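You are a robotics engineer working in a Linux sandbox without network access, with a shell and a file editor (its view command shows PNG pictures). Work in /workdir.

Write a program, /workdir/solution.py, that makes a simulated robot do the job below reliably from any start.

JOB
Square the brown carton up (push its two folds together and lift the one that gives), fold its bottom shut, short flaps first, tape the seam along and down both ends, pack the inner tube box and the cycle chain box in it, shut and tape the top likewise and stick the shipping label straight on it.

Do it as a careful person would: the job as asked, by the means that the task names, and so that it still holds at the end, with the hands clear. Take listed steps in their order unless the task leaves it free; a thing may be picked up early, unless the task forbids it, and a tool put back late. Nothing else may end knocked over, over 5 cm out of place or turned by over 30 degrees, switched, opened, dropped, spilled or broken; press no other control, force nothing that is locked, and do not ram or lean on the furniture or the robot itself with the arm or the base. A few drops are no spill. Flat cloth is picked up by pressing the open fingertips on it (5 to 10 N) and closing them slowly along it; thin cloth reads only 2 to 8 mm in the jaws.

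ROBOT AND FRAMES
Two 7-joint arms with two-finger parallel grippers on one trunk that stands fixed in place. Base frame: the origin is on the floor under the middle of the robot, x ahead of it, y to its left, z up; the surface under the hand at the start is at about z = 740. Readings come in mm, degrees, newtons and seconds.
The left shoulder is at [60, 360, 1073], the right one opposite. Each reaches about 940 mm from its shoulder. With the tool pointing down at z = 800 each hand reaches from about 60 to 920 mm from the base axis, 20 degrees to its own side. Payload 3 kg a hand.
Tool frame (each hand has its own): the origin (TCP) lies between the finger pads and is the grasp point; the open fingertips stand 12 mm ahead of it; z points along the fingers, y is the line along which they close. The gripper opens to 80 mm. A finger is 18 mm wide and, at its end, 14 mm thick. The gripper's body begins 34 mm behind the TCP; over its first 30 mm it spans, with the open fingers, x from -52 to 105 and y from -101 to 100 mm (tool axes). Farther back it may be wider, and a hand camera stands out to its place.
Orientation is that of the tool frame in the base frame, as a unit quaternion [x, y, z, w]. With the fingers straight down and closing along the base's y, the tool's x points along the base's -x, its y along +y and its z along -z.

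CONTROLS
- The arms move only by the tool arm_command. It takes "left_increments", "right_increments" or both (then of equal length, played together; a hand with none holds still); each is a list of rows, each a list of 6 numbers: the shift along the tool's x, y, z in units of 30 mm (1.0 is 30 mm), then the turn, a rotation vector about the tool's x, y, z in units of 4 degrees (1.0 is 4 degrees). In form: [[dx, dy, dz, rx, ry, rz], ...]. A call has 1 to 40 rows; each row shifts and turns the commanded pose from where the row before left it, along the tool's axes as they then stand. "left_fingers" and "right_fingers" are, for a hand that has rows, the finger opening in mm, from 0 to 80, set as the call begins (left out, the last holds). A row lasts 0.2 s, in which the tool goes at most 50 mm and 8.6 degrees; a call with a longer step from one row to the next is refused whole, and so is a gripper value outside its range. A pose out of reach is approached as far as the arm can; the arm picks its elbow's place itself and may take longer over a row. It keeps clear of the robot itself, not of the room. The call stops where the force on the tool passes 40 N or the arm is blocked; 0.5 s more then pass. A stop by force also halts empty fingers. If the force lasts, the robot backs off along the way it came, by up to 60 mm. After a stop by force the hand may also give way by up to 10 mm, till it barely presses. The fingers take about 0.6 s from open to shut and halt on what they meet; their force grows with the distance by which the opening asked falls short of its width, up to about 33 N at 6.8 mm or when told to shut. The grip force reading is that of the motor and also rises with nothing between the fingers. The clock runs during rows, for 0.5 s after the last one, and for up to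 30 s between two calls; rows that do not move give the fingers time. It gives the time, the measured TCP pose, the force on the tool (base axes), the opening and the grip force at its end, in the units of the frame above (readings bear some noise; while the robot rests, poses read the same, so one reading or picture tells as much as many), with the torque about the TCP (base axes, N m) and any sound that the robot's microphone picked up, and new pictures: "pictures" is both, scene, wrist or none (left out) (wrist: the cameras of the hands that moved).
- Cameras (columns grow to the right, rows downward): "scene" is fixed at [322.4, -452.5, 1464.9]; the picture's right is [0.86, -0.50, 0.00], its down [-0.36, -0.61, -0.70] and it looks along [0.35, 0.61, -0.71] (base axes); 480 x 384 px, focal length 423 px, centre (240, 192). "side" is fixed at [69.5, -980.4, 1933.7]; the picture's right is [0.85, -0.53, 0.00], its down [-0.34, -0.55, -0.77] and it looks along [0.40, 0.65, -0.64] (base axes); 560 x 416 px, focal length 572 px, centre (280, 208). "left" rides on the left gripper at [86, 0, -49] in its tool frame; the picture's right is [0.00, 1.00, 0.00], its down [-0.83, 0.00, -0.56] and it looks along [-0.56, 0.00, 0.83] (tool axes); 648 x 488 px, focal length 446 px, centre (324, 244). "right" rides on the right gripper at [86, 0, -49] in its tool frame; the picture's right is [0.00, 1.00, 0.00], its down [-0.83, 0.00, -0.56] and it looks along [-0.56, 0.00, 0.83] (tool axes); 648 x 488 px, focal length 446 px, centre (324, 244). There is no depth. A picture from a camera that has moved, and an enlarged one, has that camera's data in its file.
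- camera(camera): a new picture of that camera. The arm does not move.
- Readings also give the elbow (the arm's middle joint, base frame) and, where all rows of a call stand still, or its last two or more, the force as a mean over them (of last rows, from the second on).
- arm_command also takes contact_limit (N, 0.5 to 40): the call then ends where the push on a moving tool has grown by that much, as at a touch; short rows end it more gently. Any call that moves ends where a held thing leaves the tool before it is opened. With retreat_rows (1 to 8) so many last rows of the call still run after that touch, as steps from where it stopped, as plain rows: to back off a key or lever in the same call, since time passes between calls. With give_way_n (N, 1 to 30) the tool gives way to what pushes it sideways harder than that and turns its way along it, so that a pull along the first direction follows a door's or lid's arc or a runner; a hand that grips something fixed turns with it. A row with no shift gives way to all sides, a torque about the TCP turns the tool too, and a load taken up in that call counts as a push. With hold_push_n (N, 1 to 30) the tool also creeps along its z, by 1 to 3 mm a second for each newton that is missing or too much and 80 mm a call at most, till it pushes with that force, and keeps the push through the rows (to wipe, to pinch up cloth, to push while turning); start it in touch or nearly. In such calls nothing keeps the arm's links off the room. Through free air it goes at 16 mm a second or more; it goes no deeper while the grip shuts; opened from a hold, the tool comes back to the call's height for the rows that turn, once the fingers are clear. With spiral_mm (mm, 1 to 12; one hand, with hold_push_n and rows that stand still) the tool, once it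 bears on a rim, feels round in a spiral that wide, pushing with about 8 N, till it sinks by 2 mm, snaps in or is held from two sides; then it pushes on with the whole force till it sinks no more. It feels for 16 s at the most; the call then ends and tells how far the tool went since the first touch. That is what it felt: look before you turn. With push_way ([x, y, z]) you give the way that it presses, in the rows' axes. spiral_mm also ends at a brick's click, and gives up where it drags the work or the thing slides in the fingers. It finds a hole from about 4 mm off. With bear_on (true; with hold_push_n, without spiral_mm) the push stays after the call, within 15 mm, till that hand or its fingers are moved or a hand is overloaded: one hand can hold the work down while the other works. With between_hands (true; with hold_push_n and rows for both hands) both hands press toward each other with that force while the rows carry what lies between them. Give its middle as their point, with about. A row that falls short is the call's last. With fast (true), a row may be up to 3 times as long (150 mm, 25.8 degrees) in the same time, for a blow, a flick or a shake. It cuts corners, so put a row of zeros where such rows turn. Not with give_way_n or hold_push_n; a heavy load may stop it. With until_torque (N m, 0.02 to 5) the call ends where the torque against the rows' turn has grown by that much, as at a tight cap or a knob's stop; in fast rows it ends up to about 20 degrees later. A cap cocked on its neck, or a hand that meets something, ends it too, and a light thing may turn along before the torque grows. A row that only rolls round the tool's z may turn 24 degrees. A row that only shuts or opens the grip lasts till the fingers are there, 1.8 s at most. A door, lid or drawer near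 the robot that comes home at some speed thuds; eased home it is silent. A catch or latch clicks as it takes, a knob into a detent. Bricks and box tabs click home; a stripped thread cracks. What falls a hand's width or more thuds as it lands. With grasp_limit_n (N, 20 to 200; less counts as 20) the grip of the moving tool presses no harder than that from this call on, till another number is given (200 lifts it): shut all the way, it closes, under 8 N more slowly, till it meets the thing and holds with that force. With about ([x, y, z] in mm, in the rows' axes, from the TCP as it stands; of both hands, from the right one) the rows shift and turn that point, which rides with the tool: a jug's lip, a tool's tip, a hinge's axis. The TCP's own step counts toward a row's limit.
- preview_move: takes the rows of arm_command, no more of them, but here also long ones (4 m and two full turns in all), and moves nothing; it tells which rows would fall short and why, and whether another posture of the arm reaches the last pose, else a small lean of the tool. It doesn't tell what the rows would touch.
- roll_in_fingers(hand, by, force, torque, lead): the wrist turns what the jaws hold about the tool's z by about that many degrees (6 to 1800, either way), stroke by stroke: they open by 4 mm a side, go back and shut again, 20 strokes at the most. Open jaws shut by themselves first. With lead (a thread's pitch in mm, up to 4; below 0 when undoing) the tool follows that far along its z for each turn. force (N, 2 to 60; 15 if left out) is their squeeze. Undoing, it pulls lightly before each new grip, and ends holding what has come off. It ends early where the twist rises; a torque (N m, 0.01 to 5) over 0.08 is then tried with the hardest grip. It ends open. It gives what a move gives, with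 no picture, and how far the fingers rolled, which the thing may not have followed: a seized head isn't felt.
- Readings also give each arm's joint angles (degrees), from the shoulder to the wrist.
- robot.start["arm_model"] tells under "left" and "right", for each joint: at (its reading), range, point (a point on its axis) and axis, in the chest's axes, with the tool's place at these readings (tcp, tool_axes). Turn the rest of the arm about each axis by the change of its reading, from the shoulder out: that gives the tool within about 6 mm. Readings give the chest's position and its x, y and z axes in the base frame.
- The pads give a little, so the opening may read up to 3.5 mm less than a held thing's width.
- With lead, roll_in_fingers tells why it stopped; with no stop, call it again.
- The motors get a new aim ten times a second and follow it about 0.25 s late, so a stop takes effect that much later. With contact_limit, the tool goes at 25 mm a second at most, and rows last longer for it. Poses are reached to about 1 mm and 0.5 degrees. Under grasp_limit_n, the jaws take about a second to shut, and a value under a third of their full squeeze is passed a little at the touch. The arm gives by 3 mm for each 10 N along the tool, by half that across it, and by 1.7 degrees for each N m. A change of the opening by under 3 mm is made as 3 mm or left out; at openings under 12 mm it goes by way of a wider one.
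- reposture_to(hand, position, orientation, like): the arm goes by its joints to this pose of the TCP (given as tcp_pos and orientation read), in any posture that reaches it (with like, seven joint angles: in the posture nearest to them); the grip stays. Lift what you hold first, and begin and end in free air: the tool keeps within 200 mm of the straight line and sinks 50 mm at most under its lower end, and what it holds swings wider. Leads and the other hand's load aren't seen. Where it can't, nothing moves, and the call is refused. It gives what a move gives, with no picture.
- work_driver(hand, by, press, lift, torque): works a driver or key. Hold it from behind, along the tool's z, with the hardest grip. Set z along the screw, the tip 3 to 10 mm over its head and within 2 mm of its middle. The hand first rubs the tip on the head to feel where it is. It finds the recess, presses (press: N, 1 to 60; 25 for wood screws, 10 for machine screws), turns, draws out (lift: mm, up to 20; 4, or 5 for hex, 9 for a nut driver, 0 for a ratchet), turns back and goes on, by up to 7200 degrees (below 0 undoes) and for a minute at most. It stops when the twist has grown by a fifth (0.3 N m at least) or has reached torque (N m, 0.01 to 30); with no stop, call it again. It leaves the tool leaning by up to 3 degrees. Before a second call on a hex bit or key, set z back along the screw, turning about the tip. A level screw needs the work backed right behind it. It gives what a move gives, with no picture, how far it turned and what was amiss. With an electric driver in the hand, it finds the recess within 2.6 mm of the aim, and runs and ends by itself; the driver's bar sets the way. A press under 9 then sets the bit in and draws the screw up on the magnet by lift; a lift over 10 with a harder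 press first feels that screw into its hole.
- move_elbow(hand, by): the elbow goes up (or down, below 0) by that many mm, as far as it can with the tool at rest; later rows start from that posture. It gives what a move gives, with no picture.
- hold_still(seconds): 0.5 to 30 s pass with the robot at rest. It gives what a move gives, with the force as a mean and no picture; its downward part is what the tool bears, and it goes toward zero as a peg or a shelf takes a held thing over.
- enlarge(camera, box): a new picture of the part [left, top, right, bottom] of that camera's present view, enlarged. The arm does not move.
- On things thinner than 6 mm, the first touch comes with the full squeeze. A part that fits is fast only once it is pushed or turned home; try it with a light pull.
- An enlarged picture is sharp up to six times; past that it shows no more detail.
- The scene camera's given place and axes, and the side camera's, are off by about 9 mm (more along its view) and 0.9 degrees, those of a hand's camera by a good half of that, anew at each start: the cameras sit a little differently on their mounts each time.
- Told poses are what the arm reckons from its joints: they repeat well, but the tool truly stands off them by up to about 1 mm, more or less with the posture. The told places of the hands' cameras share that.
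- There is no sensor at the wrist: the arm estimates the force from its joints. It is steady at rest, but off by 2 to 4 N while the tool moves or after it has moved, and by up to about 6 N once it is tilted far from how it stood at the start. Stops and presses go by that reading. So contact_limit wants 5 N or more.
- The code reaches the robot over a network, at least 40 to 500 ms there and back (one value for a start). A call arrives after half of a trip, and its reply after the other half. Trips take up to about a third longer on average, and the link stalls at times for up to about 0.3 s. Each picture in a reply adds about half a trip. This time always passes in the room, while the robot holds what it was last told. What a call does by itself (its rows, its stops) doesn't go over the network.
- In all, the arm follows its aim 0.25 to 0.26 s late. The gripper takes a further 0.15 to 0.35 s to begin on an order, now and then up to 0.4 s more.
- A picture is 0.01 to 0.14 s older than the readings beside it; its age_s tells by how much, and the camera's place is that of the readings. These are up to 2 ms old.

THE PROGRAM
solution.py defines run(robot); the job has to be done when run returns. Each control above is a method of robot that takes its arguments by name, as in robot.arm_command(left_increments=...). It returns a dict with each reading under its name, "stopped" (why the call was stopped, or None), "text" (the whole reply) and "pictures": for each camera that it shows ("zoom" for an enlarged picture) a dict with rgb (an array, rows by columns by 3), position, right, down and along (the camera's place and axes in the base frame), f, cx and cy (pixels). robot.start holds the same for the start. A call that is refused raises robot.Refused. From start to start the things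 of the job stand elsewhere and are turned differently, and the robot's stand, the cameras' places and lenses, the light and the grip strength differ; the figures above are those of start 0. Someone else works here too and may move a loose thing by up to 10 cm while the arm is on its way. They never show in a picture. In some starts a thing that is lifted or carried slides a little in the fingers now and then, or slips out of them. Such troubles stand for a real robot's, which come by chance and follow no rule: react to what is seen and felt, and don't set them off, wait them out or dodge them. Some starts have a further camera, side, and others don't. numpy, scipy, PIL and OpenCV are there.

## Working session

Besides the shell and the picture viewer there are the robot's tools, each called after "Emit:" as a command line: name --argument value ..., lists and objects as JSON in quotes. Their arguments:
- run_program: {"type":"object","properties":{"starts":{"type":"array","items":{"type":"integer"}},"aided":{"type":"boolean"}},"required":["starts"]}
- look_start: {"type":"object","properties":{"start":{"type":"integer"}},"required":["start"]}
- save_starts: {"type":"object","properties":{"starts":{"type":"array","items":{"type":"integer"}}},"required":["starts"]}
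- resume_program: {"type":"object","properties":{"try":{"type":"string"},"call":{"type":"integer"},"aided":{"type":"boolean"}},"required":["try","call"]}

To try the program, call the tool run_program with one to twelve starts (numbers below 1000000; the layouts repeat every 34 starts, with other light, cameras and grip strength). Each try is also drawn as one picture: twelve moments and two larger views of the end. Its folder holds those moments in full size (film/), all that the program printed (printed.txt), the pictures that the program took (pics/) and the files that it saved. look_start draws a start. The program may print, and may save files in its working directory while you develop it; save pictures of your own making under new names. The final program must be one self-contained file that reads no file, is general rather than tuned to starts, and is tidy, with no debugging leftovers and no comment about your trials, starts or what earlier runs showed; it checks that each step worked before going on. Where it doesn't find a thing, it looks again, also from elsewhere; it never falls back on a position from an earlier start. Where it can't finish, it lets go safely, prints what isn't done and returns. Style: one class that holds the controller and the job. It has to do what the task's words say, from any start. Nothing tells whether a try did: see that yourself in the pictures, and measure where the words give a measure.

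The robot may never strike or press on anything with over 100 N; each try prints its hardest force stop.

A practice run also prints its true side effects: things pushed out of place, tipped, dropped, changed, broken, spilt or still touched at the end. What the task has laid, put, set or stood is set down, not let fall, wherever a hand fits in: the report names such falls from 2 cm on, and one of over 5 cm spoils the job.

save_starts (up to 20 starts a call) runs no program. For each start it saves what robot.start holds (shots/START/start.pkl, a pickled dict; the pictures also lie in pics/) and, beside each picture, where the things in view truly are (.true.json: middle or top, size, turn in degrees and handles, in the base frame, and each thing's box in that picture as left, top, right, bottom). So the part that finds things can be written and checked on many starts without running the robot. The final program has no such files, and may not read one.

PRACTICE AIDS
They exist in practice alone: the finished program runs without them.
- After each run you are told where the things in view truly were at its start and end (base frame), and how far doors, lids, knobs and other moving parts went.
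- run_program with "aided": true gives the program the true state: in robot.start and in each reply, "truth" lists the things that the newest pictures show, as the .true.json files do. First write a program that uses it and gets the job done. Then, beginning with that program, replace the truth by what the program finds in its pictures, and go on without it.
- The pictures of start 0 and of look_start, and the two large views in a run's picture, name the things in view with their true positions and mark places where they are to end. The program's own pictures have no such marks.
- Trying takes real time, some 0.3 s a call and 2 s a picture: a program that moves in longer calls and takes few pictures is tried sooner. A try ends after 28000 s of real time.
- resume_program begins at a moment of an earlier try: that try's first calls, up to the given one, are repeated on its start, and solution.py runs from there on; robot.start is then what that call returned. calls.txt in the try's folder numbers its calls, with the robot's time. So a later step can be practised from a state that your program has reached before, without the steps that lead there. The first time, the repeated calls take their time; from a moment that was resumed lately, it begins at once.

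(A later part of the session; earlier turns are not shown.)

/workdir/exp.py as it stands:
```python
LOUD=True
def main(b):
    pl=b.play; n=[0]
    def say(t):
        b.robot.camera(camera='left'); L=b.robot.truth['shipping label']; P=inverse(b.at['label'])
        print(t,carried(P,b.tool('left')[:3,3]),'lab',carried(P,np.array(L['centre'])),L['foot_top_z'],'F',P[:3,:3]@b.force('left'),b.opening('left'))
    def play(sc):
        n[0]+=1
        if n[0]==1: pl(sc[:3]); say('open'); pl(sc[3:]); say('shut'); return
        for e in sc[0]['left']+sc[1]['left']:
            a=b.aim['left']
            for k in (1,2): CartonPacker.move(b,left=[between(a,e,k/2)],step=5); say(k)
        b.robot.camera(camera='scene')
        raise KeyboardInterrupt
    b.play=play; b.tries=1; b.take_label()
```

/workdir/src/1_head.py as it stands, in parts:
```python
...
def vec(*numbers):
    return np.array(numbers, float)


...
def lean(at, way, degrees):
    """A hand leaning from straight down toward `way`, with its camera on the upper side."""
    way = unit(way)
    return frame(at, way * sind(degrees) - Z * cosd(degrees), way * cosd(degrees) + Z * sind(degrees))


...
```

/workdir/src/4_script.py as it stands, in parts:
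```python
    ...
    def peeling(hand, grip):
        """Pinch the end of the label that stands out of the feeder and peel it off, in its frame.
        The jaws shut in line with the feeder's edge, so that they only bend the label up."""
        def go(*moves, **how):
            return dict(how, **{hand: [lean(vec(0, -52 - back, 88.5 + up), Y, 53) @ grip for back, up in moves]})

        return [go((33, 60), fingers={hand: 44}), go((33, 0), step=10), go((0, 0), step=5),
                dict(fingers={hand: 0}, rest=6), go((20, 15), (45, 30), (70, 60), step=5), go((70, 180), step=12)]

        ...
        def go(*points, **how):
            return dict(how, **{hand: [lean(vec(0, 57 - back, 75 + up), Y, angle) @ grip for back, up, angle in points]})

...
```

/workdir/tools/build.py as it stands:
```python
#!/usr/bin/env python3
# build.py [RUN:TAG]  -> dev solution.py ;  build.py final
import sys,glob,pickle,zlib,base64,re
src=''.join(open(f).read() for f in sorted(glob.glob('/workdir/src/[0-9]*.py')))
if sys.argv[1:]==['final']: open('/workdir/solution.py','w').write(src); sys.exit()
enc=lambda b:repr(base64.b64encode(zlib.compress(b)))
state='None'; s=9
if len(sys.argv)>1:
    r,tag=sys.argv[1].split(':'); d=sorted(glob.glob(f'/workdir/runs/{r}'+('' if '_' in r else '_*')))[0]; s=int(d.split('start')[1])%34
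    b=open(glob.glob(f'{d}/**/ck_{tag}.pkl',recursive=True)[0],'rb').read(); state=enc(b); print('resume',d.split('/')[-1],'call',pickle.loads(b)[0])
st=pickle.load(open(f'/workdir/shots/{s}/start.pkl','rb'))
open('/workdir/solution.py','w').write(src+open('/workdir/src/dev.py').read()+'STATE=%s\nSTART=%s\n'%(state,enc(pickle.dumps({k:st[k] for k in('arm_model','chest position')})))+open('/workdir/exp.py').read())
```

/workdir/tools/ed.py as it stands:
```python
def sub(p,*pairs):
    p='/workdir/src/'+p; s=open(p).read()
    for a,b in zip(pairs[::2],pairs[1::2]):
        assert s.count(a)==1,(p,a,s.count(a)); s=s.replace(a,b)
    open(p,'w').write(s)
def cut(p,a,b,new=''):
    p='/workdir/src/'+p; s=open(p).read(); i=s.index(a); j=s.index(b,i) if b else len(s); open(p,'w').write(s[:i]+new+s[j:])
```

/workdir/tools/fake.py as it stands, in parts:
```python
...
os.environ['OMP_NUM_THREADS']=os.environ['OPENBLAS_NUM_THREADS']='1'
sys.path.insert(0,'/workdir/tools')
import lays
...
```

Emit:
resume_program --try "081_start5" --call 506 --aided true

```text
start 5: the program ran to its end; ended at 1088 s after 35 calls; force stops 0; side effects: spares label is still touched; picture: runs/084_start5/film.png
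truly, at the start (base frame, mm): brown carton middle [590.0, 165.0, 742.0], turned -83.0 degrees; inner tube box middle [473.0, 398.0, 764.0], turned -158.0 degrees; brown carton inside top [550.0, 160.0, 818.0], turned -83.0 degrees; cycle chain box middle [445.0, 517.0, 756.0], turned -148.0 degrees; shipping label middle [708.0, 399.0, 815.0], turned -94.0 degrees; brown carton back bottom flap middle [525.0, 6.0, 751.0], turned to 0.0 degrees (shut 90.0, open 0.0); brown carton right bottom flap middle [533.0, -28.0, 744.0], turned to -0.0 degrees (shut 90.0, open 0.0); brown carton front bottom flap middle [506.0, 155.0, 742.0], turned to 0.0 degrees (shut 90.0, open 0.0); brown carton left bottom flap middle [506.0, 190.0, 748.0], turned to 0.0 degrees (shut 90.0, open 0.0); brown carton back wall middle [608.0, 16.0, 751.0], turned to 178.0 degrees (shut 90.0, open 0.0); brown carton left wall middle [585.0, 200.0, 748.0], turned to 2.0 degrees (shut 90.0, open 0.0); label feeder middle [734.0, 398.0, 777.0], turned -94.0 degrees; brown carton back top flap middle [691.0, 27.0, 751.0], turned to 0.0 degrees (shut 90.0, open 0.0); red tape gun middle [602.0, -183.0, 769.0], turned 5.0 degrees; brown carton front top flap middle [673.0, 175.0, 742.0], turned to 0.0 degrees (shut 90.0, open 0.0); brown carton left top flap middle [665.0, 210.0, 748.0], turned to 0.0 degrees (shut 90.0, open 0.0)
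truly, at the end (base frame, mm): brown carton middle [577.0, 176.0, 787.0], turned -1.0 degrees; shipping label middle [627.0, 406.0, 967.0], turned -94.0 degrees; label feeder middle [734.0, 398.0, 777.0], turned -94.0 degrees; brown carton front top flap middle [576.0, 138.0, 833.0], turned to 90.3 degrees (shut 90.0, open 0.0); red tape gun middle [605.0, -185.0, 769.0], turned 5.0 degrees; brown carton back top flap middle [568.0, 61.0, 833.0], turned to 90.3 degrees (shut 90.0, open 0.0); brown carton right top flap middle [646.0, 99.0, 829.0], turned to 90.0 degrees (shut 90.0, open 0.0); brown carton back wall middle [568.0, 22.0, 787.0], turned to 87.6 degrees (shut 90.0, open 0.0); brown carton left top flap middle [499.0, 99.0, 829.0], turned to 90.0 degrees (shut 90.0, open 0.0); brown carton front bottom flap middle [576.0, 138.0, 742.0], turned to 90.0 degrees (shut 90.0, open 0.0); brown carton right wall middle [684.0, 97.0, 787.0], turned to 92.4 degrees (shut 90.0, open 0.0); brown carton left wall middle [461.0, 101.0, 787.0], turned to 92.4 degrees (shut 90.0, open 0.0); hub cone middle [588.0, -365.0, 747.0], turned -90.0 degrees; planet pinion middle [488.0, -365.0, 745.0], turned -76.0 degrees; axle nut middle [663.0, -365.0, 744.0], turned -90.0 degrees; planet pinion middle [496.0, -420.0, 745.0], turned -83.0 degrees
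truly, parts that move: brown carton back bottom flap turns from 90 (shut) to 0 (open) degrees: 0 at the start, 0 to 0 on the way, 0 at the end; brown carton right bottom flap turns from 90 (shut) to 0 (open) degrees: -0 at the start, -0 to -0 on the way, -0 at the end; brown carton front bottom flap turns from 90 (shut) to 0 (open) degrees: 0 at the start, 0 to 90 on the way, 90 at the end; brown carton left bottom flap turns from 90 (shut) to 0 (open) degrees: 0 at the start, 0 to 0 on the way, 0 at the end; brown carton back wall turns from 90 (shut) to 0 (open) degrees: 178 at the start, 87.6 to 178 on the way, 87.6 at the end; brown carton left wall turns from 90 (shut) to 0 (open) degrees: 2 at the start, 2 to 92.4 on the way, 92.4 at the end; brown carton back top flap turns from 90 (shut) to 0 (open) degrees: 0 at the start, 0 to 90.3 on the way, 90.3 at the end; brown carton front top flap turns from 90 (shut) to 0 (open) degrees: 0 at the start, 0 to 90.3 on the way, 90.3 at the end
<label [ 0.6 -0.1] 0.1>  take the label: 47/56 score 7 #516 {100/105}open [  0.5 -52.8  88.4] lab [-0.6  0.1 75. ] [814.0, 816.0] F [-1.5  1.  -1.3] 43.7
shut [  0.5 -50.3  94.5] lab [-0.8  3.1 85. ] [815.0, 835.0] F [-0.4  6.3 13.9] 1.1
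1 [  0.9 -61.1  98. ] lab [ -0.6 -13.9  97. ] [815.0, 859.0] F [-0.   3.2  4.4] 0.2
2 [  0.3 -72.6 103.2] lab [ -1.4 -18.   89. ] [815.0, 842.0] F [-1.4  0.4 -1.6] 0.2
1 [  0.7 -84.3 111. ] lab [ -1.5 -31.   93. ] [815.0, 850.0] F [-1.3  1.1 -1.2] 0.2
2 [  0.5 -97.3 118.6] lab [ -1.5 -45.1  96. ] [815.0, 858.0] F [-1.4  1.5 -1.3] 0.2
1 [   0.2 -110.   133.4] lab [ -1.5 -60.1 104. ] [815.0, 873.0] F [-1.5  0.5 -1.4] 0.2
2 [   0.1 -121.8  148.7] lab [ -0.9 -84.1 106. ] [803.0, 888.0] F [-1.7 -0.2 -0.4] 0.2
1 [   0.3 -122.3  208.8] lab [ -1.  -82.1 167. ] [866.0, 948.0] F [-1.8  0.7 -1.7] 0.2
2 [  -0.4 -122.1  268.6] lab [ -2.1 -81.2 227. ] [926.0, 1008.0] F [-1.6  0.3 -1.1] 0.2
```

```bash
cd /workdir && python3 - <<'EOF'
import glob,cv2,numpy as np
fs=sorted(glob.glob('/workdir/runs/084_start5/pics/*_left.png'))[-10:-6]
cv2.imwrite('/workdir/v/a.png',np.hstack([cv2.imread(f)[130:488,190:520] for f in fs]))
EOF
```

```text
(no output)
```

View /workdir/v/a.png

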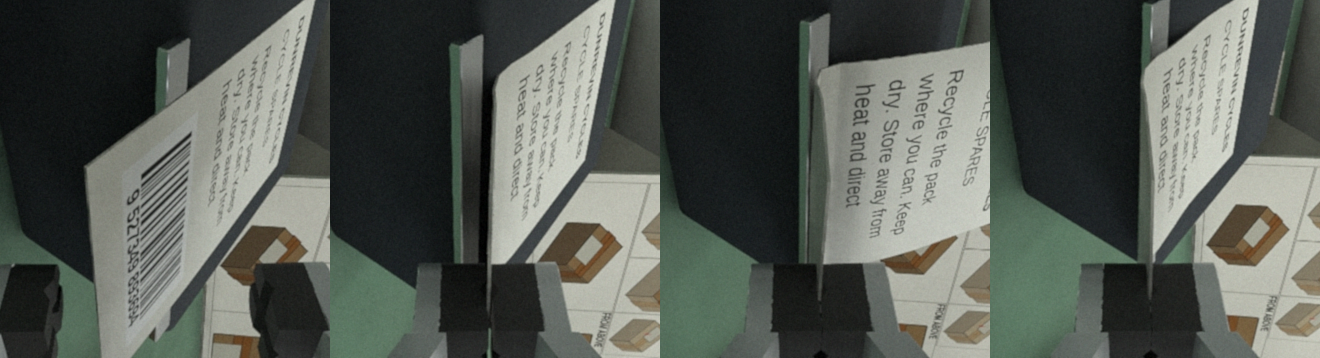

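```bash
cd /workdir && python3 - <<'EOF'
import sys; sys.path.insert(0,'/workdir/tools')
from ed import *
sub('4_script.py','lean(vec(0, -52 - back, 88.5 + up), Y, 53)','lean(vec(0, -51.5 - back, 91 + up), Y, 62)','go((33, 60), fingers={hand: 44})','go((33, 60), fingers={hand: 50})')
EOF
sed -i 's/for e in sc\[0\]\[.left.\]+sc\[1\]\[.left.\]:/for e in sc[0]["left"][:1]+sc[1]["left"]:/' exp.py; python3 tools/build.py 081_start5:506
```

```text
resume 081_start5 call 506
```

Emit:
resume_program --try "081_start5" --call 506 --aided true

```text
start 5: the program ran to its end; ended at 1083 s after 26 calls; force stops 0; side effects: spares label is still touched; picture: runs/085_start5/film.png
truly, at the start (base frame, mm): brown carton middle [590.0, 165.0, 742.0], turned -83.0 degrees; inner tube box middle [473.0, 398.0, 764.0], turned -158.0 degrees; brown carton inside top [550.0, 160.0, 818.0], turned -83.0 degrees; cycle chain box middle [445.0, 517.0, 756.0], turned -148.0 degrees; shipping label middle [708.0, 399.0, 815.0], turned -94.0 degrees; brown carton back bottom flap middle [525.0, 6.0, 751.0], turned to 0.0 degrees (shut 90.0, open 0.0); brown carton right bottom flap middle [533.0, -28.0, 744.0], turned to -0.0 degrees (shut 90.0, open 0.0); brown carton front bottom flap middle [506.0, 155.0, 742.0], turned to 0.0 degrees (shut 90.0, open 0.0); brown carton left bottom flap middle [506.0, 190.0, 748.0], turned to 0.0 degrees (shut 90.0, open 0.0); brown carton back wall middle [608.0, 16.0, 751.0], turned to 178.0 degrees (shut 90.0, open 0.0); brown carton left wall middle [585.0, 200.0, 748.0], turned to 2.0 degrees (shut 90.0, open 0.0); label feeder middle [734.0, 398.0, 777.0], turned -94.0 degrees; brown carton back top flap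 middle [691.0, 27.0, 751.0], turned to 0.0 degrees (shut 90.0, open 0.0); red tape gun middle [602.0, -183.0, 769.0], turned 5.0 degrees; brown carton front top flap middle [673.0, 175.0, 742.0], turned to 0.0 degrees (shut 90.0, open 0.0); brown carton left top flap middle [665.0, 210.0, 748.0], turned to 0.0 degrees (shut 90.0, open 0.0)
truly, at the end (base frame, mm): shipping label middle [630.0, 406.0, 977.0], turned -94.0 degrees; label feeder middle [734.0, 398.0, 777.0], turned -94.0 degrees; brown carton front top flap middle [576.0, 138.0, 833.0], turned to 90.3 degrees (shut 90.0, open 0.0); red tape gun middle [605.0, -185.0, 769.0], turned 5.0 degrees; brown carton back top flap middle [568.0, 61.0, 833.0], turned to 90.3 degrees (shut 90.0, open 0.0); brown carton back wall middle [568.0, 22.0, 787.0], turned to 87.6 degrees (shut 90.0, open 0.0); brown carton right top flap middle [646.0, 99.0, 829.0], turned to 90.0 degrees (shut 90.0, open 0.0); brown carton left top flap middle [499.0, 99.0, 829.0], turned to 90.0 degrees (shut 90.0, open 0.0); brown carton right wall middle [684.0, 97.0, 787.0], turned to 92.4 degrees (shut 90.0, open 0.0); brown carton left wall middle [461.0, 101.0, 787.0], turned to 92.4 degrees (shut 90.0, open 0.0); hub cone middle [588.0, -365.0, 747.0], turned -90.0 degrees; planet pinion middle [488.0, -365.0, 745.0], turned -76.0 degrees; axle nut middle [663.0, -365.0, 744.0], turned -90.0 degrees; planet pinion middle [496.0, -420.0, 745.0], turned -83.0 degrees
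truly, parts that move: brown carton back bottom flap turns from 90 (shut) to 0 (open) degrees: 0 at the start, 0 to 0 on the way, 0 at the end; brown carton right bottom flap turns from 90 (shut) to 0 (open) degrees: -0 at the start, -0 to -0 on the way, -0 at the end; brown carton front bottom flap turns from 90 (shut) to 0 (open) degrees: 0 at the start, 0 to 0 on the way, 0 at the end; brown carton left bottom flap turns from 90 (shut) to 0 (open) degrees: 0 at the start, 0 to 0 on the way, 0 at the end; brown carton back wall turns from 90 (shut) to 0 (open) degrees: 178 at the start, 87.6 to 178 on the way, 87.6 at the end; brown carton left wall turns from 90 (shut) to 0 (open) degrees: 2 at the start, 2 to 92.4 on the way, 92.4 at the end; brown carton back top flap turns from 90 (shut) to 0 (open) degrees: 0 at the start, 0 to 90.3 on the way, 90.3 at the end; brown carton front top flap turns from 90 (shut) to 0 (open) degrees: 0 at the start, 0 to 90.3 on the way, 90.3 at the end
<label [0.6 0.1] 0.1>  take the label: 6/56 score 7 #515 {70/71}open [ -0.3 -54.5  92.2] lab [-0.6 -0.1 75. ] [814.0, 816.0] F [-0.5 -0.   0. ] 49.9
shut [ -0.3 -54.2  92.7] lab [-0.7  1.9 84. ] [815.0, 833.0] F [-1.   0.8  2.6] 0.4
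1 [ -0.5 -64.4  99.6] lab [-1.  -8.2 87. ] [815.0, 840.0] F [-1.5  0.8 -0.1] 0.4
2 [ -1.1 -74.7 106.7] lab [ -1.3 -19.2  91. ] [815.0, 847.0] F [-0.4  1.5 -0.2] 0.4
1 [ -1.3 -99.1 189.3] lab [ -1.9 -53.4 155. ] [860.0, 930.0] F [-1.1  1.7 -0.3] 0.4
2 [  -1.1 -124.1  271.6] lab [ -2.2 -78.4 237. ] [942.0, 1012.0] F [-1.5  1.4 -0.2] 0.4
```

```bash
cd /workdir && wc -l src/*.py && cat exp.py
```

```text
   204 src/1_head.py
    99 src/1b_looks.py
   448 src/2_arm.py
   321 src/3_eyes.py
   269 src/4_script.py
   447 src/5_job.py
     3 src/9_tail.py
   128 src/dev.py
  1919 total
LOUD=True
def main(b):
    pl=b.play; n=[0]
    def say(t):
        b.robot.camera(camera='left'); L=b.robot.truth['shipping label']; P=inverse(b.at['label'])
        print(t,carried(P,b.tool('left')[:3,3]),'lab',carried(P,np.array(L['centre'])),L['foot_top_z'],'F',P[:3,:3]@b.force('left'),b.opening('left'))
    def play(sc):
        n[0]+=1
        if n[0]==1: pl(sc[:3]); say('open'); pl(sc[3:]); say('shut'); return
        for e in sc[0]["left"][:1]+sc[1]["left"]:
            a=b.aim['left']
            for k in (1,2): CartonPacker.move(b,left=[between(a,e,k/2)],step=5); say(k)
        b.robot.camera(camera='scene')
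        raise KeyboardInterrupt
    b.play=play; b.tries=1; b.take_label()
```

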